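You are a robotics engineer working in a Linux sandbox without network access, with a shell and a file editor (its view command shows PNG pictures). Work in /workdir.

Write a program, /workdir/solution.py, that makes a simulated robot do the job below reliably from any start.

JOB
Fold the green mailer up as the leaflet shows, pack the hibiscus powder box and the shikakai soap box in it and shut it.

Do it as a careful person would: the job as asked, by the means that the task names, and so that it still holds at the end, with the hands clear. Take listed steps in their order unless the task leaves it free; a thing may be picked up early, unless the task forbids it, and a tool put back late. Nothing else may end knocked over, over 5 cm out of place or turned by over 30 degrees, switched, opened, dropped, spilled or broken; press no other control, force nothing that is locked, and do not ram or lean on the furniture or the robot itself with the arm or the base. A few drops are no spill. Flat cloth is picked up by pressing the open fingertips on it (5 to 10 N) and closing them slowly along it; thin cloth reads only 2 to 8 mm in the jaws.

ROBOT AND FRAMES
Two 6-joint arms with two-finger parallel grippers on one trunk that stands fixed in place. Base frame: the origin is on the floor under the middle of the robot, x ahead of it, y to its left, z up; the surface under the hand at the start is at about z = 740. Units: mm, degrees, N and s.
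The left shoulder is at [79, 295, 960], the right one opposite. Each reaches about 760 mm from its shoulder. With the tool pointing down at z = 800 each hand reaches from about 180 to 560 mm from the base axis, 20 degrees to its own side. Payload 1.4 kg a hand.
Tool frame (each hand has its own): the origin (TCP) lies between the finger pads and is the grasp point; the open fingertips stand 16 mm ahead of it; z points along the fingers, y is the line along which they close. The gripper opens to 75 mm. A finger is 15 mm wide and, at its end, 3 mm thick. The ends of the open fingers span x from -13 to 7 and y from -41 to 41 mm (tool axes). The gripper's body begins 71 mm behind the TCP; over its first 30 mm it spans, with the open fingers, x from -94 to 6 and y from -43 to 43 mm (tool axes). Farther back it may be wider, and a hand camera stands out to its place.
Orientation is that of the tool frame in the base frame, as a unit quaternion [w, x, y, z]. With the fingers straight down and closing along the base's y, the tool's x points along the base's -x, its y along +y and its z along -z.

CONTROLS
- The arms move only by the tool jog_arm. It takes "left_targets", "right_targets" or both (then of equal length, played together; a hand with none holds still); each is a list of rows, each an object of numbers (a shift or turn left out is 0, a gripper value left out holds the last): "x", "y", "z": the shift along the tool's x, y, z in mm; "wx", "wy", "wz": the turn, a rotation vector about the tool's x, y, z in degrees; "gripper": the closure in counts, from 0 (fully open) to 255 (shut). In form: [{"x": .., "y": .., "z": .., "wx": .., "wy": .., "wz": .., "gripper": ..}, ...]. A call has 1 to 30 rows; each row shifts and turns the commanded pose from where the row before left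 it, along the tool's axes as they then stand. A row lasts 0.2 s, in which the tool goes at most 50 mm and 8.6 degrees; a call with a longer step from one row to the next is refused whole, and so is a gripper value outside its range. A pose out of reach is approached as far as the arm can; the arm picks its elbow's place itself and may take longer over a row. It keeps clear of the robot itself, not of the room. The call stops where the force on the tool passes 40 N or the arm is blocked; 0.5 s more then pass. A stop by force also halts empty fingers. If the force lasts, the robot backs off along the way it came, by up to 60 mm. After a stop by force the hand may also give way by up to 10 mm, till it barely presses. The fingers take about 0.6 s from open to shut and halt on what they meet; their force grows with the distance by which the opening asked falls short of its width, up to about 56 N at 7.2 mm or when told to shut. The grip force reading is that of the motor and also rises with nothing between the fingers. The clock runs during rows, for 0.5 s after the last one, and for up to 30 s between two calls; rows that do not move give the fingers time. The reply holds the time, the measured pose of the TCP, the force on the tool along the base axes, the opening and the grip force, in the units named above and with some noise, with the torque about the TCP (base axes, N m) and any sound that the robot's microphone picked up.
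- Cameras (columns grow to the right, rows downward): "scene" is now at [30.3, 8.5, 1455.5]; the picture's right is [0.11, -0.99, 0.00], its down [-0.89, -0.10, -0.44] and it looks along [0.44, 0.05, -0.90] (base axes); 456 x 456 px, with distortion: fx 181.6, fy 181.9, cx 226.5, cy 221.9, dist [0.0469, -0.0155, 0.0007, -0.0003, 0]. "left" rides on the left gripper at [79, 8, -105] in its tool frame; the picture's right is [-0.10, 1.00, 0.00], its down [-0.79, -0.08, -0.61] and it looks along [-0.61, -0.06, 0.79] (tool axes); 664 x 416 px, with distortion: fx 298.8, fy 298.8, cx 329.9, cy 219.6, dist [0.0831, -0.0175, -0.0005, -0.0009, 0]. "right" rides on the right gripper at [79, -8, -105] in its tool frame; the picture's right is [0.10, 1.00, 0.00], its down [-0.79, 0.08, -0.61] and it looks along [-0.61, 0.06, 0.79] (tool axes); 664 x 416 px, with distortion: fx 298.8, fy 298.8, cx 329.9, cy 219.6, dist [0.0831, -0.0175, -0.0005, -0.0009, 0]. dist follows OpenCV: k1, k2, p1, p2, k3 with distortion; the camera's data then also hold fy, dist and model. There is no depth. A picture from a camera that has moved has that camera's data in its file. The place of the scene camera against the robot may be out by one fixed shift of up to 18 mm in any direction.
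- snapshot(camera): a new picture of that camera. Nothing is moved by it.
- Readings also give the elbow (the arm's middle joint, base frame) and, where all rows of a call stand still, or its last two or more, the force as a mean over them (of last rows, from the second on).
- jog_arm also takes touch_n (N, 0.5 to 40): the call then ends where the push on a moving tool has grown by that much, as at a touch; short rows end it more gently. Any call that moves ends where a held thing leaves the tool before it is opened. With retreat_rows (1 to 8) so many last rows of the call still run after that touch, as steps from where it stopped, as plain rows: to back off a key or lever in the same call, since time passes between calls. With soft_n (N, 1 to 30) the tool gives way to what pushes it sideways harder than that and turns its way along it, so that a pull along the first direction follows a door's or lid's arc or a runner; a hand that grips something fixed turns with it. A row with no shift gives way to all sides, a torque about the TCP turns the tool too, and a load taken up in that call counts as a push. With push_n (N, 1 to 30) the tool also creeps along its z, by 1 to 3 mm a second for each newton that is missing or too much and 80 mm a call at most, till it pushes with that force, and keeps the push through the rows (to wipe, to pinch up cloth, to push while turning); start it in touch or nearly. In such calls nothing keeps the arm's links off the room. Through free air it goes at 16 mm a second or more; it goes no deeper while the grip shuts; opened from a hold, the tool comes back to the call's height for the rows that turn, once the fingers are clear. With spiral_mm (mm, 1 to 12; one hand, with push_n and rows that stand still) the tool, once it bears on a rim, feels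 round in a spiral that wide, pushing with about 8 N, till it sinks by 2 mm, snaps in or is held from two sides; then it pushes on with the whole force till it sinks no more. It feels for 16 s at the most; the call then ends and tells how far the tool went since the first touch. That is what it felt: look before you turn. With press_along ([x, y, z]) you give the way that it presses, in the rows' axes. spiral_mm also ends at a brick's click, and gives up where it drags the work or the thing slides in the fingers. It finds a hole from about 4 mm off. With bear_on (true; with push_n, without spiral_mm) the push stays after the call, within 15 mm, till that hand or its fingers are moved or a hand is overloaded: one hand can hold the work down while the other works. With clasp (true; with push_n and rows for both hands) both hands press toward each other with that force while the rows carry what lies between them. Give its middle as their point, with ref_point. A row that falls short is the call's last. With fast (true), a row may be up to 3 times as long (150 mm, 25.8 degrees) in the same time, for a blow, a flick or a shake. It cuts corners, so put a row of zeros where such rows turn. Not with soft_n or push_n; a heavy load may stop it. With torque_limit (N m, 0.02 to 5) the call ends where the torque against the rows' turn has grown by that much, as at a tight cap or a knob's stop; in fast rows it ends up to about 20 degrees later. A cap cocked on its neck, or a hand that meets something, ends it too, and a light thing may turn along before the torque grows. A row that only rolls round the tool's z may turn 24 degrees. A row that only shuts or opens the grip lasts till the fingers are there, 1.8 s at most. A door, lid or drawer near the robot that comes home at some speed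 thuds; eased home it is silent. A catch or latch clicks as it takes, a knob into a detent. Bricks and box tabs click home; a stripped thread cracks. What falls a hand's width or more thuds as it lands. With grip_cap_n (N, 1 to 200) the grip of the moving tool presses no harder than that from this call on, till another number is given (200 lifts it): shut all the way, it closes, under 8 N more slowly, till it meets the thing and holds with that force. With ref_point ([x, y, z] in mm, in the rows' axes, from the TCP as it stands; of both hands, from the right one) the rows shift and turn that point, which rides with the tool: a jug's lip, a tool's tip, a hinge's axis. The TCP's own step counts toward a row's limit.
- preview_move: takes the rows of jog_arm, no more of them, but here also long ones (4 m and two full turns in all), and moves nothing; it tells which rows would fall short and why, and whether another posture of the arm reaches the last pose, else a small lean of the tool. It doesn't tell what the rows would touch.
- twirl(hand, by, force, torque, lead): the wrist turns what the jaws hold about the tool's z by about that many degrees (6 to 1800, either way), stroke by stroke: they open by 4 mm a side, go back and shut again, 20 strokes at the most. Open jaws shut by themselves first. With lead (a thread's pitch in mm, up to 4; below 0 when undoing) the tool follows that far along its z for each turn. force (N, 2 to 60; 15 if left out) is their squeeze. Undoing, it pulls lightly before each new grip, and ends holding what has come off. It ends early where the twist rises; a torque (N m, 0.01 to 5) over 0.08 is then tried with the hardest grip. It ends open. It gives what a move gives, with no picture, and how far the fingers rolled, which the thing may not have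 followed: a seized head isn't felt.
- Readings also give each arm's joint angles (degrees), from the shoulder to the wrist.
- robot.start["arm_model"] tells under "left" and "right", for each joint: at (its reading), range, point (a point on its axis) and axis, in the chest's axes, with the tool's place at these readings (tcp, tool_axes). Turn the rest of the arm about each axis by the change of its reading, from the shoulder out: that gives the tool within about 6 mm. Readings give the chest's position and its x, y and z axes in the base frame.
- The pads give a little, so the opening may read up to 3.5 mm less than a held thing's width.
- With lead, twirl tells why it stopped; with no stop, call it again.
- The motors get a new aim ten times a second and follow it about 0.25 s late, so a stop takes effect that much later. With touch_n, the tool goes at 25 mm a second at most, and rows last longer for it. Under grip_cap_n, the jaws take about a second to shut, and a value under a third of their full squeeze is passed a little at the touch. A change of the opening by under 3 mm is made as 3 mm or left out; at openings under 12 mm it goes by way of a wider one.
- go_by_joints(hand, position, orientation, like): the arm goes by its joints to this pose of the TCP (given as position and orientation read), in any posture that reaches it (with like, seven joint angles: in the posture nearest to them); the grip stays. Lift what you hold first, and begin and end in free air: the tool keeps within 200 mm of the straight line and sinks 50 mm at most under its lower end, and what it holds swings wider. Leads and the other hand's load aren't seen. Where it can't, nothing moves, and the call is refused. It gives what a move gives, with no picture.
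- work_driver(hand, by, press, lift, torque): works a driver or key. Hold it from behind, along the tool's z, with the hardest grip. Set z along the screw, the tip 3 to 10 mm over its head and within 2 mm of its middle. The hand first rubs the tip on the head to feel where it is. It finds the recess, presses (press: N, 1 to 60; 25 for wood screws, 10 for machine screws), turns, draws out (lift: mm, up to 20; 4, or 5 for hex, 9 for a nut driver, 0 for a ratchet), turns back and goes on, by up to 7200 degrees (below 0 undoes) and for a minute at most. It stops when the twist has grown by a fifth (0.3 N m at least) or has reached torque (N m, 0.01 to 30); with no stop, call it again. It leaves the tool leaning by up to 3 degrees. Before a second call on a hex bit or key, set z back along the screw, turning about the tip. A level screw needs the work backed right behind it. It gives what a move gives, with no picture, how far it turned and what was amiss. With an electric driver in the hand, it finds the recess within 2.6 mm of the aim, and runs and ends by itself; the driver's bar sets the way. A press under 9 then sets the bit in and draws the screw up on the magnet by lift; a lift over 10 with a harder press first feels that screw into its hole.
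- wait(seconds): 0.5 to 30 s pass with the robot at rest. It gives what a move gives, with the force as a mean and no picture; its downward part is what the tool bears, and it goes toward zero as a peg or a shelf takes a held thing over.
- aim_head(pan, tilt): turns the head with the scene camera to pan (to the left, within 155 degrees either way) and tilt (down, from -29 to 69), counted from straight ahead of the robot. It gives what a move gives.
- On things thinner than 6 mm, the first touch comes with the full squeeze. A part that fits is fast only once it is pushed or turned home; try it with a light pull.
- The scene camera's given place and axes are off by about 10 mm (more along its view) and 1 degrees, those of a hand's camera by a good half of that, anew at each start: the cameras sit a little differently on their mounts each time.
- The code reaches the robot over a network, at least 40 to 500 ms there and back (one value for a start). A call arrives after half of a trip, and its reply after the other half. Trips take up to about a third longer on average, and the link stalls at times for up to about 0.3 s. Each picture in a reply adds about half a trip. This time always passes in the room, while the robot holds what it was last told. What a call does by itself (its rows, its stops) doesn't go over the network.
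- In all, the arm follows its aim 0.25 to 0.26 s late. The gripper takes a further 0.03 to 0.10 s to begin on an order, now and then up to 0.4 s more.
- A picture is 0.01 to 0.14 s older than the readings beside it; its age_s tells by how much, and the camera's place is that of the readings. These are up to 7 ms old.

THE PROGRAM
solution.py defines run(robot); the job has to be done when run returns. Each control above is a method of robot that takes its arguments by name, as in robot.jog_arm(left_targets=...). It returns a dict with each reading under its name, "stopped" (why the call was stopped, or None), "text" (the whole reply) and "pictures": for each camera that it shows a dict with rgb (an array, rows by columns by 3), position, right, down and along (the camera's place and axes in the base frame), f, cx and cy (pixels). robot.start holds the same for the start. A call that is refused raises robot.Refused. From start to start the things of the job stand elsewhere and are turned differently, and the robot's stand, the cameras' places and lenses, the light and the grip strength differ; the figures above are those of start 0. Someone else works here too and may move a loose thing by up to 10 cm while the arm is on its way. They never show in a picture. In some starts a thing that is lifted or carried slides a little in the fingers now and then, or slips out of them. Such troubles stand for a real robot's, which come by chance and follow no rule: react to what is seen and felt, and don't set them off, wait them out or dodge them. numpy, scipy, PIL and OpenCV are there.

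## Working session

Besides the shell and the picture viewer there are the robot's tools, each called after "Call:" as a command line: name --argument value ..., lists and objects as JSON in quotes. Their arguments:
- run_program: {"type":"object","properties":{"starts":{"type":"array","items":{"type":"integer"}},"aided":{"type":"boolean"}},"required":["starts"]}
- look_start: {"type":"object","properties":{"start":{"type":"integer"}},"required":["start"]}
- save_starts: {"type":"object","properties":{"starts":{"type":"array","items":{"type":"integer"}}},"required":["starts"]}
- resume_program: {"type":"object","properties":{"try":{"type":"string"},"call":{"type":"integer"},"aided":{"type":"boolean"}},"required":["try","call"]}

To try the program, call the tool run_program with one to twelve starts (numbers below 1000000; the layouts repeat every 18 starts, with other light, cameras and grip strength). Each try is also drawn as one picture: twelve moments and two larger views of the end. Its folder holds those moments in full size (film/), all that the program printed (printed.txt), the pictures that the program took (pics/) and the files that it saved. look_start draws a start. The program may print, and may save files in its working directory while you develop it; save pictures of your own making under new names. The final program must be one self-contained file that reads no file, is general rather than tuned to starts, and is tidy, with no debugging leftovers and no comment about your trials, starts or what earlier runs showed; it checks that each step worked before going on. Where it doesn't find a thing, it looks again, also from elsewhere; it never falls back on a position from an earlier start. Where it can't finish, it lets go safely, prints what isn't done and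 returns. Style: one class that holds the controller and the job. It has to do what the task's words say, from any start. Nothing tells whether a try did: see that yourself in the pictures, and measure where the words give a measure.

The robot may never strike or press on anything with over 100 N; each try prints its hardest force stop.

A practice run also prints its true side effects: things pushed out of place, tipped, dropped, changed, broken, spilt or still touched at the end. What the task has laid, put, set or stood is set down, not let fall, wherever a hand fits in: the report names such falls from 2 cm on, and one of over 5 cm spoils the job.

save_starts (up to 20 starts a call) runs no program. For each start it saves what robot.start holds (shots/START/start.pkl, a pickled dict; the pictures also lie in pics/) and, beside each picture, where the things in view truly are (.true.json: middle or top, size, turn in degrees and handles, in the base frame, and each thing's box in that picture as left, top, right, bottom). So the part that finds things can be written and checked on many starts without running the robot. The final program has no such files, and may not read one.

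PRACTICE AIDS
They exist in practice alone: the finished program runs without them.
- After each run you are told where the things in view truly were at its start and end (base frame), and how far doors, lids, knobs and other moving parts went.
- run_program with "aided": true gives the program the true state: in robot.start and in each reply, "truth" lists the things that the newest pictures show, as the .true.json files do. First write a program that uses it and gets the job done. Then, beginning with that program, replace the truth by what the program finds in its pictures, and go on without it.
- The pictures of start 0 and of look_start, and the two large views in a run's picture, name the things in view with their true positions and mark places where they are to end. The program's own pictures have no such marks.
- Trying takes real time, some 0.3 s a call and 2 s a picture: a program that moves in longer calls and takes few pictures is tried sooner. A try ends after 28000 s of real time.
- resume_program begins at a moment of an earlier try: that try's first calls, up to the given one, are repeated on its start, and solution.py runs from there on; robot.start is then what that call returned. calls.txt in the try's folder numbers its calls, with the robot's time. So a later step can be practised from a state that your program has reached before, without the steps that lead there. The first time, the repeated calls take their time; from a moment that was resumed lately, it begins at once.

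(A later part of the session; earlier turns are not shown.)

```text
truly, at the end (base frame, mm): green mailer right front ear middle [456.0, -139.0, 772.0], turned to 89.5 degrees (shut 90.0, open 0.0); green mailer right wall top middle [487.0, -128.0, 805.0], turned to 79.9 degrees (shut 90.0, open 0.0); green mailer front wall middle [403.0, -62.0, 773.0], turned to 89.2 degrees (shut 90.0, open 0.0); green mailer left wall top middle [427.0, 42.0, 805.0], turned to 80.4 degrees (shut 90.0, open 0.0); green mailer tuck flap middle [406.0, -61.0, 772.0], turned to 88.4 degrees (shut 90.0, open 0.0); green mailer right lid wing middle [484.0, -119.0, 779.0], turned to 92.1 degrees (shut 90.0, open 0.0); green mailer right outer wall middle [488.0, -131.0, 773.0], turned to 89.6 degrees (shut 90.0, open 0.0); green mailer right inner wall middle [485.0, -125.0, 775.0], turned to 99.4 degrees (shut 90.0, open 0.0); green mailer left outer wall middle [426.0, 45.0, 773.0], turned to 89.6 degrees (shut 90.0, open 0.0); green mailer lid middle [457.0, -43.0, 802.0], turned to 91.2 degrees (shut 90.0, open 0.0); green mailer left inner wall middle [428.0, 39.0, 775.0], turned to 98.9 degrees (shut 90.0, open 0.0); green mailer left lid wing middle [431.0, 34.0, 779.0], turned to 92.8 degrees (shut 90.0, open 0.0); mailer leaflet middle [608.0, -391.0, 873.0], turned -134.0 degrees; uniform shorts middle [122.0, -619.0, 767.0], its own corners (two of the hem, then the upper outer ends) [[149.0, -641.0, 746.0], [159.0, -648.0, 753.0], [91.0, -671.0, 745.0], [43.0, -564.0, 747.0]], the middle of its top edge [8.0, -647.0, 749.0], 34% lying open
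truly, parts that move: green mailer left outer wall turns from 90 (shut) to 0 (open) degrees: -0 at the start, -0.1 to 90.4 on the way, 89.6 at the end; green mailer back wall turns from 90 (shut) to 0 (open) degrees: -0 at the start, -0.3 to 91.7 on the way, 91.2 at the end; green mailer front wall turns from 90 (shut) to 0 (open) degrees: 0 at the start, 0 to 145.4 on the way, 89.2 at the end; green mailer left back ear turns from 90 (shut) to 0 (open) degrees: 0 at the start, -18.6 to 145.5 on the way, 89.5 at the end; green mailer left wall top turns from 90 (shut) to 0 (open) degrees: 0 at the start, -3.1 to 99.2 on the way, 80.4 at the end; green mailer left front ear turns from 90 (shut) to 0 (open) degrees: -0 at the start, -20.5 to 156.3 on the way, 89.5 at the end; green mailer left inner wall turns from 90 (shut) to 0 (open) degrees: 0 at the start, 0 to 111 on the way, 98.9 at the end; green mailer right outer wall turns from 90 (shut) to 0 (open) degrees: -0 at the start, -0.2 to 90.5 on the way, 89.6 at the end

start 305: the program ran to its end; ended at 2141 s after 776 calls; force stops 0; side effects: none; picture: runs/107_start305/film.png
truly, at the start (base frame, mm): green mailer middle [475.0, -77.0, 741.0], turned 177.0 degrees; hibiscus powder box middle [591.0, 160.0, 749.0], turned 160.0 degrees; green mailer inside top [474.0, -81.0, 743.0], turned 177.0 degrees; shikakai soap box middle [363.0, 224.0, 749.0], turned 93.0 degrees; green mailer right wall top middle [315.0, -68.0, 741.0], turned to 0.0 degrees (shut 90.0, open 0.0); green mailer right outer wall middle [350.0, -70.0, 741.0], turned to -0.0 degrees (shut 90.0, open 0.0); green mailer right inner wall middle [281.0, -66.0, 741.0], turned to 0.0 degrees (shut 90.0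, open 0.0); green mailer right back ear middle [355.0, -157.0, 741.0], turned to 0.0 degrees (shut 90.0, open 0.0); green mailer right front ear middle [365.0, 16.0, 741.0], turned to -0.0 degrees (shut 90.0, open 0.0); green mailer right lid wing middle [360.0, -246.0, 741.0], turned to 0.0 degrees (shut 90.0, open 0.0); green mailer back wall middle [470.0, -165.0, 741.0], turned to -0.0 degrees (shut 90.0, open 0.0); green mailer front wall middle [479.0, 11.0, 741.0], turned to 0.0 degrees (shut 90.0, open 0.0); green mailer lid middle [465.0, -251.0, 741.0], turned to -0.0 degrees (shut 90.0, open 0.0); green mailer tuck flap middle [460.0, -334.0, 741.0], turned to -0.0 degrees (shut 90.0, open 0.0); green mailer left back ear middle [585.0, -170.0, 741.0], turned to 0.0 degrees (shut 90.0, open 0.0); green mailer left outer wall middle [599.0, -84.0, 741.0], turned to -0.0 degrees (shut 90.0, open 0.0)
truly, at the end (base frame, mm): green mailer middle [455.0, -21.0, 741.0], turned -70.0 degrees; green mailer left wall top middle [424.0, 64.0, 805.0], turned to 80.5 degrees (shut 90.0, open 0.0); green mailer right front ear middle [456.0, -116.0, 772.0], turned to 89.5 degrees (shut 90.0, open 0.0); green mailer right wall top middle [486.0, -105.0, 805.0], turned to 79.6 degrees (shut 90.0, open 0.0); green mailer left outer wall middle [423.0, 67.0, 773.0], turned to 89.6 degrees (shut 90.0, open 0.0); green mailer left inner wall middle [425.0, 61.0, 775.0], turned to 98.8 degrees (shut 90.0, open 0.0); green mailer left lid wing middle [428.0, 55.0, 779.0], turned to 93.6 degrees (shut 90.0, open 0.0); green mailer front wall middle [401.0, -40.0, 773.0], turned to 89.2 degrees (shut 90.0, open 0.0); green mailer tuck flap middle [404.0, -39.0, 772.0],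 turned to 88.4 degrees (shut 90.0, open 0.0); green mailer right lid wing middle [483.0, -96.0, 779.0], turned to 92.9 degrees (shut 90.0, open 0.0); green mailer right outer wall middle [487.0, -109.0, 773.0], turned to 89.6 degrees (shut 90.0, open 0.0); green mailer right inner wall middle [484.0, -102.0, 775.0], turned to 99.6 degrees (shut 90.0, open 0.0); green mailer lid middle [455.0, -21.0, 802.0], turned to 91.2 degrees (shut 90.0, open 0.0); folded uniform shorts middle [378.0, -617.0, 763.0], turned -90.0 degrees
truly, parts that move: green mailer right wall top turns from 90 (shut) to 0 (open) degrees: 0 at the start, -2.5 to 94.3 on the way, 79.6 at the end; green mailer right outer wall turns from 90 (shut) to 0 (open) degrees: -0 at the start, -0.1 to 90.6 on the way, 89.6 at the end; green mailer right inner wall turns from 90 (shut) to 0 (open) degrees: 0 at the start, 0 to 113.5 on the way, 99.6 at the end; green mailer right back ear turns from 90 (shut) to 0 (open) degrees: 0 at the start, -18 to 143.2 on the way, 89.5 at the end; green mailer right front ear turns from 90 (shut) to 0 (open) degrees: -0 at the start, -21.5 to 163.3 on the way, 89.5 at the end; green mailer right lid wing turns from 90 (shut) to 0 (open) degrees: 0 at the start, 0 to 155.5 on the way, 92.9 at the end; green mailer back wall turns from 90 (shut) to 0 (open) degrees: -0 at the start, -0.1 to 91.6 on the way, 91.2 at the end; green mailer front wall turns from 90 (shut) to 0 (open) degrees: 0 at the start, 0 to 145.7 on the way, 89.2 at the end

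start 306: the program ran to its end; ended at 2071 s after 823 calls; force stops 0; side effects: none; picture: runs/107_start306/film.png
truly, at the start (base frame, mm): green mailer middle [368.0, -145.0, 741.0], turned -59.0 degrees; hibiscus powder box middle [463.0, 191.0, 749.0], turned -136.0 degrees; green mailer inside top [371.0, -143.0, 743.0], turned -59.0 degrees; shikakai soap box middle [360.0, 300.0, 749.0], turned -36.0 degrees; green mailer front wall middle [292.0, -190.0, 741.0], turned to 0.0 degrees (shut 90.0, open 0.0); green mailer left front ear middle [235.0, -91.0, 741.0], turned to -0.0 degrees (shut 90.0, open 0.0); green mailer left outer wall middle [304.0, -38.0, 741.0], turned to -0.0 degrees (shut 90.0, open 0.0); green mailer left wall top middle [286.0, -8.0, 741.0], turned to 0.0 degrees (shut 90.0, open 0.0); green mailer back wall middle [444.0, -101.0, 741.0], turned to -0.0 degrees (shut 90.0, open 0.0); green mailer left back ear middle [384.0, -2.0, 741.0], turned to 0.0 degrees (shut 90.0, open 0.0); green mailer left inner wall middle [269.0, 22.0, 741.0], turned to 0.0 degrees (shut 90.0, open 0.0); green mailer right front ear middle [352.0, -288.0, 741.0], turned to -0.0 degrees (shut 90.0, open 0.0); green mailer left lid wing middle [465.0, 34.0, 741.0], turned to 0.0 degrees (shut 90.0, open 0.0); green mailer right outer wall middle [431.0, -253.0, 741.0], turned to -0.0 degrees (shut 90.0, open 0.0); green mailer right back ear middle [501.0, -200.0, 741.0], turned to 0.0 degrees (shut 90.0, open 0.0); green mailer right wall top middle [449.0, -283.0, 741.0], turned to 0.0 degrees (shut 90.0, open 0.0)
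truly, at the end (base frame, mm): green mailer middle [444.0, -21.0, 741.0], turned -70.0 degrees; green mailer left wall top middle [414.0, 64.0, 805.0], turned to 80.9 degrees (shut 90.0, open 0.0); green mailer right wall top middle [475.0, -106.0, 805.0], turned to 80.6 degrees (shut 90.0, open 0.0); green mailer left outer wall middle [413.0, 67.0, 773.0], turned to 89.6 degrees (shut 90.0, open 0.0); green mailer left inner wall middle [416.0, 60.0, 775.0], turned to 98.3 degrees (shut 90.0, open 0.0); green mailer left lid wing middle [418.0, 55.0, 779.0], turned to 94.1 degrees (shut 90.0, open 0.0); green mailer front wall middle [391.0, -40.0, 773.0], turned to 89.2 degrees (shut 90.0, open 0.0); green mailer tuck flap middle [394.0, -39.0, 772.0], turned to 88.4 degrees (shut 90.0, open 0.0); green mailer right lid wing middle [472.0, -97.0, 779.0], turned to 92.8 degrees (shut 90.0, open 0.0); green mailer right outer wall middle [476.0, -109.0, 773.0], turned to 89.6 degrees (shut 90.0, open 0.0); green mailer right inner wall middle [473.0, -102.0, 775.0], turned to 98.7 degrees (shut 90.0, open 0.0); green mailer lid middle [445.0, -21.0, 802.0], turned to 91.2 degrees (shut 90.0, open 0.0); folded uniform shorts middle [328.0, -617.0, 763.0], turned -90.0 degrees; folded uniform shorts middle [316.0, -626.0, 747.0], turned -91.0 degrees
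truly, parts that move: green mailer front wall turns from 90 (shut) to 0 (open) degrees: 0 at the start, 0 to 145.4 on the way, 89.2 at the end; green mailer left front ear turns from 90 (shut) to 0 (open) degrees: -0 at the start, -20.6 to 158.9 on the way, 89.5 at the end; green mailer left outer wall turns from 90 (shut) to 0 (open) degrees: -0 at the start, -0.3 to 90.4 on the way, 89.6 at the end; green mailer left wall top turns from 90 (shut) to 0 (open) degrees: 0 at the start, -2.7 to 99.1 on the way, 80.9 at the end; green mailer back wall turns from 90 (shut) to 0 (open) degrees: -0 at the start, -0.1 to 91.3 on the way, 91.2 at the end; green mailer left back ear turns from 90 (shut) to 0 (open) degrees: 0 at the start, -18.3 to 145.4 on the way, 89.5 at the end; green mailer left inner wall turns from 90 (shut) to 0 (open) degrees: 0 at the start, 0 to 108.6 on the way, 98.3 at the end; green mailer right front ear turns from 90 (shut) to 0 (open) degrees: -0 at the start, -20.6 to 160 on the way, 89.5 at the end

start 307: the program ran to its end; ended at 2520 s after 981 calls; force stops 0; side effects: none; picture: runs/107_start307/film.png
truly, at the start (base frame, mm): green mailer middle [467.0, -44.0, 741.0], turned -109.0 degrees; hibiscus powder box middle [455.0, 336.0, 749.0], turned -143.0 degrees; green mailer inside top [471.0, -45.0, 743.0], turned -109.0 degrees; shikakai soap box middle [368.0, 225.0, 749.0], turned -47.0 degrees; green mailer right front ear middle [347.0, -124.0, 741.0], turned to -0.0 degrees (shut 90.0, open 0.0); green mailer front wall middle [384.0, -15.0, 741.0], turned to 0.0 degrees (shut 90.0, open 0.0); green mailer right outer wall middle [426.0, -162.0, 741.0], turned to -0.0 degrees (shut 90.0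, open 0.0); green mailer left front ear middle [423.0, 93.0, 741.0], turned to -0.0 degrees (shut 90.0, open 0.0); green mailer right wall top middle [414.0, -195.0, 741.0], turned to 0.0 degrees (shut 90.0, open 0.0); green mailer right inner wall middle [403.0, -227.0, 741.0], turned to 0.0 degrees (shut 90.0, open 0.0); green mailer left outer wall middle [508.0, 74.0, 741.0], turned to -0.0 degrees (shut 90.0, open 0.0); green mailer right back ear middle [511.0, -181.0, 741.0], turned to 0.0 degrees (shut 90.0, open 0.0); green mailer left wall top middle [520.0, 107.0, 741.0], turned to 0.0 degrees (shut 90.0, open 0.0); green mailer back wall middle [550.0, -73.0, 741.0], turned to -0.0 degrees (shut 90.0, open 0.0); green mailer left inner wall middle [531.0, 139.0, 741.0], turned to 0.0 degrees (shut 90.0, open 0.0); green mailer left back ear middle [587.0, 36.0, 741.0], turned to 0.0 degrees (shut 90.0, open 0.0)
truly, at the end (base frame, mm): green mailer middle [428.0, -43.0, 741.0], turned -96.0 degrees; hibiscus powder box middle [455.0, 336.0, 749.0], turned -143.0 degrees; green mailer inside top [432.0, -43.0, 743.0], turned -96.0 degrees; shikakai soap box middle [573.0, 282.0, 749.0], turned -39.0 degrees; green mailer right wall top middle [414.0, -174.0, 795.0], turned to 36.2 degrees (shut 90.0, open 0.0); green mailer right inner wall middle [417.0, -145.0, 808.0], turned to 73.8 degrees (shut 90.0, open 0.0); green mailer right lid wing middle [491.0, -156.0, 858.0], turned to 1.3 degrees (shut 90.0, open 0.0); green mailer right front ear middle [386.0, -129.0, 772.0], turned to 89.5 degrees (shut 90.0, open 0.0); green mailer right outer wall middle [416.0, -155.0, 766.0], turned to 51.9 degrees (shut 90.0, open 0.0); green mailer right back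 ear middle [455.0, -138.0, 775.0], turned to 86.3 degrees (shut 90.0, open 0.0); green mailer tuck flap middle [516.0, -53.0, 940.0], turned to 0.1 degrees (shut 90.0, open 0.0); green mailer front wall middle [371.0, -36.0, 773.0], turned to 88.2 degrees (shut 90.0, open 0.0); green mailer left inner wall middle [450.0, 150.0, 743.0], turned to -0.1 degrees (shut 90.0, open 0.0); green mailer left front ear middle [406.0, 49.0, 772.0], turned to 91.8 degrees (shut 90.0, open 0.0); green mailer lid middle [503.0, -51.0, 858.0], turned to 0.3 degrees (shut 90.0, open 0.0); green mailer left wall top middle [446.0, 116.0, 742.0], turned to -0.1 degrees (shut 90.0, open 0.0)
truly, parts that move: green mailer right front ear turns from 90 (shut) to 0 (open) degrees: -0 at the start, -25 to 152.2 on the way, 89.5 at the end; green mailer front wall turns from 90 (shut) to 0 (open) degrees: 0 at the start, 0 to 147 on the way, 88.2 at the end; green mailer right outer wall turns from 90 (shut) to 0 (open) degrees: -0 at the start, -0.1 to 90.6 on the way, 51.9 at the end; green mailer left front ear turns from 90 (shut) to 0 (open) degrees: -0 at the start, -25 to 155.1 on the way, 91.8 at the end; green mailer right wall top turns from 90 (shut) to 0 (open) degrees: 0 at the start, -4.1 to 63.4 on the way, 36.2 at the end; green mailer right inner wall turns from 90 (shut) to 0 (open) degrees: 0 at the start, -0.1 to 122.8 on the way, 73.8 at the end; green mailer left outer wall turns from 90 (shut) to 0 (open) degrees: -0 at the start, -0.6 to 1.2 on the way, 0.7 at the end; green mailer right back ear turns from 90 (shut) to 0 (open) degrees: 0 at the start, -14.2 to 144.5 on the way, 86.3 at the end
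Not finished (stopped in row 7 (right hand): the arm was blocked; the commanded pose is now the measured one): the right side is not locked; the left side is not locked; the hibiscus powder box is not packed; the shikakai soap box is not packed; the right wing is not in; the left wing is not in; the lid is not shut

start 308: the program did not end by itself; ended at 170 s after 78 calls; force stops 0; side effects: none; picture: runs/107_start308/film.png
truly, at the start (base frame, mm): green mailer middle [307.0, -14.0, 741.0], turned -108.0 degrees; hibiscus powder box middle [332.0, 311.0, 749.0], turned -19.0 degrees; green mailer inside top [311.0, -16.0, 743.0], turned -108.0 degrees; shikakai soap box middle [278.0, 212.0, 749.0], turned -140.0 degrees; green mailer front wall middle [224.0, 12.0, 741.0], turned to 0.0 degrees (shut 90.0, open 0.0); green mailer right front ear middle [190.0, -97.0, 741.0], turned to -0.0 degrees (shut 90.0, open 0.0); green mailer right outer wall middle [269.0, -133.0, 741.0], turned to -0.0 degrees (shut 90.0, open 0.0); green mailer back wall middle [391.0, -41.0, 741.0], turned to -0.0 degrees (shut 90.0, open 0.0); green mailer right wall top middle [258.0, -167.0, 741.0], turned to 0.0 degrees (shut 90.0, open 0.0); green mailer left inner wall middle [367.0, 170.0, 741.0], turned to 0.0 degrees (shut 90.0, open 0.0); green mailer left front ear middle [260.0, 122.0, 741.0], turned to -0.0 degrees (shut 90.0, open 0.0); green mailer left outer wall middle [345.0, 105.0, 741.0], turned to -0.0 degrees (shut 90.0, open 0.0); green mailer right back ear middle [355.0, -150.0, 741.0], turned to 0.0 degrees (shut 90.0, open 0.0); green mailer left wall top middle [356.0, 138.0, 741.0], turned to 0.0 degrees (shut 90.0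, open 0.0); green mailer right inner wall middle [248.0, -199.0, 741.0], turned to 0.0 degrees (shut 90.0, open 0.0); green mailer left back ear middle [425.0, 69.0, 741.0], turned to 0.0 degrees (shut 90.0, open 0.0)
truly, at the end (base frame, mm): green mailer middle [363.0, 5.0, 742.0], turned -156.0 degrees; hibiscus powder box middle [332.0, 311.0, 749.0], turned -19.0 degrees; green mailer inside top [365.0, 1.0, 743.0], turned -156.0 degrees; shikakai soap box middle [596.0, 256.0, 749.0], turned 60.0 degrees; green mailer right lid wing middle [337.0, -198.0, 742.0], turned to 0.0 degrees (shut 90.0, open 0.0); green mailer right back ear middle [293.0, -121.0, 742.0], turned to 0.1 degrees (shut 90.0, open 0.0); green mailer front wall middle [328.0, 85.0, 742.0], turned to 0.0 degrees (shut 90.0, open 0.0); green mailer right inner wall middle [186.0, -73.0, 742.0], turned to 0.0 degrees (shut 90.0, open 0.0); green mailer right wall top middle [217.0, -59.0, 742.0], turned to 0.0 degrees (shut 90.0, open 0.0); green mailer tuck flap middle [466.0, -231.0, 742.0], turned to 0.2 degrees (shut 90.0, open 0.0); green mailer lid middle [433.0, -155.0, 742.0], turned to 0.0 degrees (shut 90.0, open 0.0); green mailer right outer wall middle [249.0, -45.0, 742.0], turned to 0.0 degrees (shut 90.0, open 0.0); green mailer right front ear middle [223.0, 38.0, 742.0], turned to 0.1 degrees (shut 90.0, open 0.0); green mailer left front ear middle [434.0, 130.0, 742.0], turned to -0.0 degrees (shut 90.0, open 0.0); green mailer back wall middle [399.0, -76.0, 742.0], turned to -0.0 degrees (shut 90.0, open 0.0); folded uniform shorts middle [328.0, -617.0, 763.0], turned -90.0 degrees
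truly, parts that move: green mailer front wall turns from 90 (shut) to 0 (open) degrees: 0 at the start, 0 to 0 on the way, 0 at the end; green mailer right front ear turns from 90 (shut) to 0 (open) degrees: -0 at the start, -0 to 0.1 on the way, 0.1 at the end; green mailer right outer wall turns from 90 (shut) to 0 (open) degrees: -0 at the start, -0 to -0 on the way, 0 at the end; green mailer back wall turns from 90 (shut) to 0 (open) degrees: -0 at the start, -0 to -0 on the way, -0 at the end; green mailer right wall top turns from 90 (shut) to 0 (open) degrees: 0 at the start, 0 to 0 on the way, 0 at the end; green mailer left inner wall turns from 90 (shut) to 0 (open) degrees: 0 at the start, 0 to 0 on the way, 0 at the end; green mailer left front ear turns from 90 (shut) to 0 (open) degrees: -0 at the start, -0.1 to -0 on the way, -0 at the end; green mailer left outer wall turns from 90 (shut) to 0 (open) degrees: -0 at the start, -0 to -0 on the way, 0 at the end

start 309: the program did not end by itself; ended at 165 s after 79 calls; force stops 0; side effects: none; picture: runs/107_start309/film.png
truly, at the start (base frame, mm): green mailer middle [320.0, -160.0, 741.0], turned -121.0 degrees; hibiscus powder box middle [612.0, -16.0, 749.0], turned -25.0 degrees; green mailer inside top [324.0, -162.0, 743.0], turned -121.0 degrees; shikakai soap box middle [559.0, 166.0, 749.0], turned 109.0 degrees; green mailer right back ear middle [336.0, -303.0, 741.0], turned to 0.0 degrees (shut 90.0, open 0.0); green mailer right outer wall middle [256.0, -268.0, 741.0], turned to -0.0 degrees (shut 90.0, open 0.0); green mailer back wall middle [396.0, -205.0, 741.0], turned to -0.0 degrees (shut 90.0, open 0.0); green mailer right wall top middle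 [238.0, -298.0, 741.0], turned to 0.0 degrees (shut 90.0, open 0.0); green mailer right inner wall middle [221.0, -327.0, 741.0], turned to 0.0 degrees (shut 90.0, open 0.0); green mailer right front ear middle [187.0, -215.0, 741.0], turned to -0.0 degrees (shut 90.0, open 0.0); green mailer right lid wing middle [416.0, -340.0, 741.0], turned to 0.0 degrees (shut 90.0, open 0.0); green mailer front wall middle [245.0, -115.0, 741.0], turned to 0.0 degrees (shut 90.0, open 0.0); green mailer lid middle [470.0, -250.0, 741.0], turned to -0.0 degrees (shut 90.0, open 0.0); green mailer left back ear middle [453.0, -106.0, 741.0], turned to 0.0 degrees (shut 90.0, open 0.0); green mailer left outer wall middle [384.0, -53.0, 741.0], turned to -0.0 degrees (shut 90.0, open 0.0); green mailer left lid wing middle [524.0, -159.0, 741.0], turned to 0.0 degrees (shut 90.0, open 0.0)
truly, at the end (base frame, mm): green mailer middle [380.0, -118.0, 742.0], turned -59.0 degrees; hibiscus powder box middle [707.0, -156.0, 749.0], turned 19.0 degrees; green mailer inside top [384.0, -116.0, 743.0], turned -59.0 degrees; shikakai soap box middle [559.0, 166.0, 749.0], turned 109.0 degrees; green mailer right front ear middle [365.0, -261.0, 742.0], turned to 0.0 degrees (shut 90.0, open 0.0); green mailer front wall middle [305.0, -163.0, 742.0], turned to 0.1 degrees (shut 90.0, open 0.0); green mailer right outer wall middle [445.0, -225.0, 742.0], turned to -0.0 degrees (shut 90.0, open 0.0); green mailer left front ear middle [247.0, -64.0, 742.0], turned to 0.1 degrees (shut 90.0, open 0.0); green mailer right wall top middle [463.0, -255.0, 742.0], turned to -0.1 degrees (shut 90.0, open 0.0); green mailer left inner wall middle [280.0, 48.0, 742.0], turned to 0.0 degrees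 (shut 90.0, open 0.0); green mailer right inner wall middle [480.0, -285.0, 742.0], turned to 0.1 degrees (shut 90.0, open 0.0); green mailer left wall top middle [298.0, 19.0, 742.0], turned to 0.0 degrees (shut 90.0, open 0.0); green mailer left outer wall middle [316.0, -11.0, 742.0], turned to 0.0 degrees (shut 90.0, open 0.0); green mailer right back ear middle [514.0, -172.0, 742.0], turned to 0.0 degrees (shut 90.0, open 0.0); green mailer back wall middle [456.0, -73.0, 742.0], turned to -0.0 degrees (shut 90.0, open 0.0); green mailer left back ear middle [395.0, 25.0, 742.0], turned to 0.2 degrees (shut 90.0, open 0.0)
truly, parts that move: green mailer right back ear turns from 90 (shut) to 0 (open) degrees: 0 at the start, 0 to 0 on the way, 0 at the end; green mailer right outer wall turns from 90 (shut) to 0 (open) degrees: -0 at the start, -0.1 to -0 on the way, -0 at the end; green mailer back wall turns from 90 (shut) to 0 (open) degrees: -0 at the start, -0 to -0 on the way, -0 at the end; green mailer right wall top turns from 90 (shut) to 0 (open) degrees: 0 at the start, -0.1 to 0 on the way, -0.1 at the end; green mailer right inner wall turns from 90 (shut) to 0 (open) degrees: 0 at the start, 0 to 0.1 on the way, 0.1 at the end; green mailer right front ear turns from 90 (shut) to 0 (open) degrees: -0 at the start, -0 to -0 on the way, 0 at the end; green mailer right lid wing turns from 90 (shut) to 0 (open) degrees: 0 at the start, 0 to 0.1 on the way, 0.1 at the end; green mailer front wall turns from 90 (shut) to 0 (open) degrees: 0 at the start, 0 to 0.1 on the way, 0.1 at the end

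start 310: the program ran to its end; ended at 2488 s after 958 calls; force stops 0; side effects: none; picture: runs/107_start310/film.png
truly, at the start (base frame, mm): green mailer middle [387.0, -168.0, 741.0], turned 95.0 degrees; hibiscus powder box middle [606.0, 119.0, 749.0], turned 63.0 degrees; green mailer inside top [383.0, -168.0, 743.0], turned 95.0 degrees; shikakai soap box middle [569.0, -11.0, 749.0], turned 15.0 degrees; green mailer back wall middle [299.0, -175.0, 741.0], turned to -0.0 degrees (shut 90.0, open 0.0); green mailer left back ear middle [310.0, -289.0, 741.0], turned to 0.0 degrees (shut 90.0, open 0.0); green mailer left outer wall middle [397.0, -292.0, 741.0], turned to -0.0 degrees (shut 90.0, open 0.0); green mailer lid middle [213.0, -182.0, 741.0], turned to -0.0 degrees (shut 90.0, open 0.0); green mailer front wall middle [475.0, -161.0, 741.0], turned to 0.0 degrees (shut 90.0, open 0.0); green mailer left wall top middle [400.0, -327.0, 741.0], turned to 0.0 degrees (shut 90.0, open 0.0); green mailer right back ear middle [292.0, -60.0, 741.0], turned to 0.0 degrees (shut 90.0, open 0.0); green mailer left lid wing middle [222.0, -287.0, 741.0], turned to 0.0 degrees (shut 90.0, open 0.0); green mailer right outer wall middle [377.0, -43.0, 741.0], turned to -0.0 degrees (shut 90.0, open 0.0); green mailer left front ear middle [483.0, -275.0, 741.0], turned to -0.0 degrees (shut 90.0, open 0.0); green mailer left inner wall middle [403.0, -361.0, 741.0], turned to 0.0 degrees (shut 90.0, open 0.0); green mailer right lid wing middle [205.0, -77.0, 741.0], turned to 0.0 degrees (shut 90.0, open 0.0)
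truly, at the end (base frame, mm): green mailer right wall top middle [428.0, -65.0, 805.0], turned to 80.7 degrees (shut 90.0, open 0.0); green mailer right outer wall middle [427.0, -68.0, 773.0], turned to 89.6 degrees (shut 90.0, open 0.0); green mailer left wall top middle [491.0, 104.0, 805.0], turned to 80.1 degrees (shut 90.0, open 0.0); green mailer right inner wall middle [429.0, -62.0, 775.0], turned to 98.5 degrees (shut 90.0, open 0.0); green mailer right lid wing middle [432.0, -57.0, 779.0], turned to 92.0 degrees (shut 90.0, open 0.0); green mailer front wall middle [406.0, 39.0, 773.0], turned to 89.2 degrees (shut 90.0, open 0.0); green mailer tuck flap middle [409.0, 38.0, 772.0], turned to 88.4 degrees (shut 90.0, open 0.0); green mailer left lid wing middle [489.0, 94.0, 779.0], turned to 94.1 degrees (shut 90.0, open 0.0); green mailer left outer wall middle [492.0, 107.0, 773.0], turned to 89.6 degrees (shut 90.0, open 0.0); green mailer left inner wall middle [490.0, 100.0, 775.0], turned to 99.1 degrees (shut 90.0, open 0.0); green mailer lid middle [460.0, 19.0, 802.0], turned to 91.2 degrees (shut 90.0, open 0.0); folded uniform shorts middle [-28.0, -492.0, 763.0], turned -135.0 degrees; uniform shorts middle [193.0, -619.0, 767.0], its own corners (two of the hem, then the upper outer ends) [[220.0, -641.0, 746.0], [230.0, -648.0, 753.0], [161.0, -671.0, 745.0], [114.0, -564.0, 747.0]], the middle of its top edge [79.0, -647.0, 749.0], 34% lying open; folded uniform shorts middle [-43.0, -489.0, 747.0], turned -136.0 degrees; washing tray middle [182.0, -628.0, 762.0], turned -135.0 degrees
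truly, parts that move: green mailer back wall turns from 90 (shut) to 0 (open) degrees: -0 at the start, -0.1 to 92.4 on the way, 91.2 at the end; green mailer left back ear turns from 90 (shut) to 0 (open) degrees: 0 at the start, -13.2 to 144.9 on the way, 89.5 at the end; green mailer left outer wall turns from 90 (shut) to 0 (open) degrees: -0 at the start, -0.3 to 90.4 on the way, 89.6 at the end; green mailer lid turns from 90 (shut) to 0 (open) degrees: -0 at the start, -1.7 to 91.3 on the way, 91.2 at the end; green mailer front wall turns from 90 (shut) to 0 (open) degrees: 0 at the start, 0 to 145.9 on the way, 89.2 at the end; green mailer left wall top turns from 90 (shut) to 0 (open) degrees: 0 at the start, -2.6 to 99.1 on the way, 80.1 at the end; green mailer right back ear turns from 90 (shut) to 0 (open) degrees: 0 at the start, -13.2 to 143.2 on the way, 89.5 at the end; green mailer left lid wing turns from 90 (shut) to 0 (open) degrees: 0 at the start, -3.8 to 157.2 on the way, 94.1 at the end
```

```bash
cd /workdir; for s in 308 309; do ls -la --time-style=full-iso runs/107_start$s | head -20; cat runs/107_start$s/printed.txt | tail -5; tail -12 runs/107_start$s/trace.txt | cut -c1-170; tail -3 runs/107_start$s/calls.txt; done; free -m; df -h /workdir /tmp; du -sh runs shots; cat /sys/fs/cgroup/memory.max /sys/fs/cgroup/memory.events /sys/fs/cgroup/memory.peak 2>/dev/null
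```

```text
total 10352
drwxr-xr-x   5 agent agent    4096 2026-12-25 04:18:03.288976914 +0000 .
drwxr-xr-x 201 agent agent    4096 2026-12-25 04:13:35.016964089 +0000 ..
-rw-r--r--   1 agent agent    1453 1970-01-01 00:00:00.000000000 +0000 calls.txt
drwxr-xr-x   2 agent agent    4096 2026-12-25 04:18:03.108976906 +0000 film
-rw-r--r--   1 agent agent 1103893 1970-01-01 00:00:00.000000000 +0000 film.png
drwxr-xr-x   2 agent agent    4096 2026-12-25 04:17:47.961859944 +0000 pics
-rw-r--r--   1 agent agent       0 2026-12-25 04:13:21.460550537 +0000 printed.txt
-rw-r--r--   1 agent agent  140368 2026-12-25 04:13:21.169338823 +0000 solution.py
-rw-r--r--   1 agent agent 9322430 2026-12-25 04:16:13.816971681 +0000 state_40.pkl
-rw-r--r--   1 agent agent    3483 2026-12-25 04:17:48.876976226 +0000 trace.txt
drwxr-xr-x   2 agent agent    4096 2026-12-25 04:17:48.092976188 +0000 v
68 r n7 fly 237,-288,1033 e4 mv22.3,-44.7,-16.2   
69 GLANCE 264,-20,-124 mv2.4,-2.4,0.2
69 COURSE 264,-20,-124 -> 360,20,-202 cost 0 togo 105
69 > drag
70 l n15 g-116,-88,56 e1,-1,1 F-2,-3,0 op0.0/41 mv2.4,-2.4,0.2   
72 l n2 g-116,-88,10 e1,0,2 F-0,2,0 op0.0/41 mv2.4,-2.4,0.2   
73 l n1 g-116,-88,10 e-0,-0,-0 F1,1,0 op0.0/41 mv2.4,-2.4,0.2   
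74 l n3 g-116,-88,1 e2,-0,2 F0,1,9 op0.0/41 mv2.4,-2.4,0.2   
75 l n16 g-229,77,1 e-2,5,1 F1,-1,4 op0.0/41 mv-76.5,67.2,-31.8   
76 l n3 g-231,82,58 e0,-2,-6 F-1,3,-1 op0.0/40 mv-76.5,67.2,-31.8   
77 l n15 fly 238,287,1035 e3 mv-76.5,67.2,-31.8   
78 GLANCE 367,5,-156 mv3.9,-1.2,0.5
76 165.8 s jog_arm
77 169.4 s jog_arm
78 169.6 s snapshot
total 10364
drwxr-xr-x   5 agent agent    4096 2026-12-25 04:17:37.884975700 +0000 .
drwxr-xr-x 201 agent agent    4096 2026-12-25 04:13:35.016964089 +0000 ..
-rw-r--r--   1 agent agent    1472 1970-01-01 00:00:00.000000000 +0000 calls.txt
drwxr-xr-x   2 agent agent    4096 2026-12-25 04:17:37.396975677 +0000 film
-rw-r--r--   1 agent agent 1115983 1970-01-01 00:00:00.000000000 +0000 film.png
drwxr-xr-x   2 agent agent    4096 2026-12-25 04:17:18.934007769 +0000 pics
-rw-r--r--   1 agent agent       0 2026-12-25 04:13:09.171459664 +0000 printed.txt
-rw-r--r--   1 agent agent  140368 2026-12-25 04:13:08.846432420 +0000 solution.py
-rw-r--r--   1 agent agent 9322430 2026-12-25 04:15:32.544969708 +0000 state_40.pkl
-rw-r--r--   1 agent agent    3526 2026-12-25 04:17:20.104974850 +0000 trace.txt
drwxr-xr-x   2 agent agent    4096 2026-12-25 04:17:19.060974800 +0000 v
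69 r n12 fly 241,-283,1035 e5 mv-44.3,-62.5,34.1   
70 GLANCE 267,-96,-88 mv-1.4,10.8,0.8
70 COURSE 267,-96,-88 -> 380,-80,8 cost 0 togo 99
70 > drag
71 r n11 g194,-0,56 e2,1,3 F1,2,0 op0.0/43 mv-1.4,10.8,0.8   
73 r n2 g194,-0,10 e2,3,3 F1,3,-2 op0.0/44 mv-1.4,10.8,0.8   
74 r n1 g194,-0,10 e0,-0,0 F0,0,-0 op0.0/44 mv-1.4,10.8,0.8   
75 r n3 g194,-0,1 e-1,-1,1 F-0,-2,12 op0.0/44 mv-1.4,10.8,0.8   
76 r n17 g202,200,1 e-4,-2,1 F0,-5,7 op0.0/43 mv26.6,111.8,28.8   
77 r n3 g198,198,57 e-2,-3,-4 F-0,-2,-1 op0.0/44 mv26.6,111.8,28.8   
78 r n10 fly 240,-284,1036 e4 mv26.6,111.8,28.8   
79 GLANCE 370,-120,-60 mv3.0,9.9,0.5
77 162.2 s jog_arm
78 164.8 s jog_arm
79 164.9 s snapshot
               total        used        free      shared  buff/cache   available
Mem:            3984         397        2706          13        1144        3587
Swap:              0           0           0
Filesystem      Size  Used Avail Use% Mounted on
/dev/vda        252G   30G   52G  37% /
/dev/vda        252G   30G   52G  37% /
28G	runs
376M	shots
```

```bash
cd /workdir; ls; wc -l src/*; free -m; dmesg 2>/dev/null | tail -20; cat dev/b.sh; cat dev/q.sh; cat dev/s.sh; cat dev/pl.py
```

```text
dev
geo.py
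pics
runs
shots
solution.py
src
start0
   382 src/a_geometry.py
   419 src/b_vision.py
   470 src/c_control.py
   249 src/d_looking.py
   452 src/e_placing.py
   551 src/f_folding.py
     4 src/g_run.py
  2527 total
               total        used        free      shared  buff/cache   available
Mem:            3984         391        2821          13        1034        3593
Swap:              0           0           0
# sh dev/b.sh [main file]: development build
cd /workdir; cat src/[a-f]_*.py dev/devwrap.py dev/${1:-main}.py > solution.py; python3 -c "import ast;ast.parse(open('solution.py').read())"
cd /workdir; for d in runs/$1_start*; do r=$(basename $d); echo "== $r"; sh dev/s.sh $r | grep -E "SETBACK|TEXT|SAVE the|CRASH|Trace|END|> put|draw_box" | grep -v "TEXT stopped" | sed -e 's/SAVE the //; s/ is not.*//; s/ are not.*//; s/; the commanded.*//; s/ powder box//; s/ soap box//; s/(the readings.*//' | cut -c1-110 | tr '\n' ';'; echo; done
# sh dev/s.sh run_startK [from] [to]: summary ; with F=1 all lines
cd /workdir; awk -v a=${2:-0} -v b=${3:-99999} '$1>=a && $1<=b || !($1 ~ /^[0-9]+$/)' runs/$1/trace.txt | { [ -n "$F" ] && cat || grep -v '^[0-9]* [lr] n'; } | grep -v "TEXT stops so far: [0-9]*\(, the hardest at [0-9]* N\)\?$" | sed -e 's/ oR=90 tR=82 iR=98 beR=90 feR=90/ [R]/; s/ oL=90 tL=82 iL=98 beL=90 feL=90/ [L]/; s/front=/f=/; s/back=/b=/' | cut -c1-${W:-170}
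"""planning only, on a saved state: python3 dev/pl.py state [first stage substring]"""
exec(open('/workdir/dev/off.py').read())
def fm(v): return ','.join('%.0f'%a for a in v)
class Dry(MailerJob):
    def view(s,c): return None
    def spot_boxes(s,v): pass
    def look(s,*h): pass
    def glance(s): s.pose=s.end+s.random.normal(0,1,3)*[8,8,3]
    def locate_box(s,n): pass
    def mailer_moved(s): return False
    def rest(s,*h):
        if s.script is not None: MailerJob.rest(s,*h)
    def take_front(s,*a):
        if s.script is not None: MailerJob.take_front(s,*a)
    def let_go(s,*a):
        if s.script is not None: MailerJob.let_go(s,*a)
    def check_card(s,h): pass
    def rows_to(s,*a): return []
    def carry(s,path):
        ok=MailerJob.carry(s,path); say('carry',fm(s.pose) if ok else 'no'); s.pose=s.pose+ok*s.random.normal(0,1,3)*[4,4,1]; return ok
    def plan_drag(s,*a):
        for g,p,s.end in MailerJob.plan_drag(s,*a): yield g,p,s.end
    def pull(s,*a): say('pull')
    def transfer(s,name,grip,deliver): s.boxes[name]=deliver.args[2]+s.random.normal(0,1,3)*[4,4,2]; say('put',name[:4],grip[0][0],fm(deliver.args[2]))
    def park(s,n,*a):
        MailerJob.park(s,n,*a)
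        if n in s.stuck: say('STUCK',n[:4],'%.0f'%intrusion(a[0],n,s.boxes[n]))
def say(*a): print(*a,end='; ',flush=True)
j=job(sys.argv[1]); j.__class__=Dry; t=time.time(); S=j.stages(min((1,-1),key=j.swing_cost) if j.angles['back']<30 else 1)
while len(sys.argv)>2 and sys.argv[2] not in S[0].title: S.pop(0)
j.foresee(S)
for st in S:
    j.later_zones.pop(st.title,None); j.failed_at=[]
    for k in range(4):
        try:
            v=j.prepare(st); sc,ang=j.rehearse(v); say('\n ',st.title[4:18],fm(j.pose),'lee %.0f'%j.leeway(sc,j.pose[None])[0],'in %.0f'%max([intrusion(j.zone(sc,j.pose),n,p) for n,p in j.boxes.items()],default=-99))
            if v.box:
                for _ in range(3):
                    if j.box_grips(v.box,[v.worker],[PACKING_LEAN]): break
                    j.park(v.box,NOWHERE,[v.worker])
                else: raise Setback('no grip')
                del j.boxes[v.box]; j.packed.add(v.box)
            j.angles=ang; break
        except Setback as e: say('SETBACK',e); j.failed_at.append(j.pose)
    else: break
    if 'shikakai' in st.title: break
print('%.0fs'%(time.time()-t))
```

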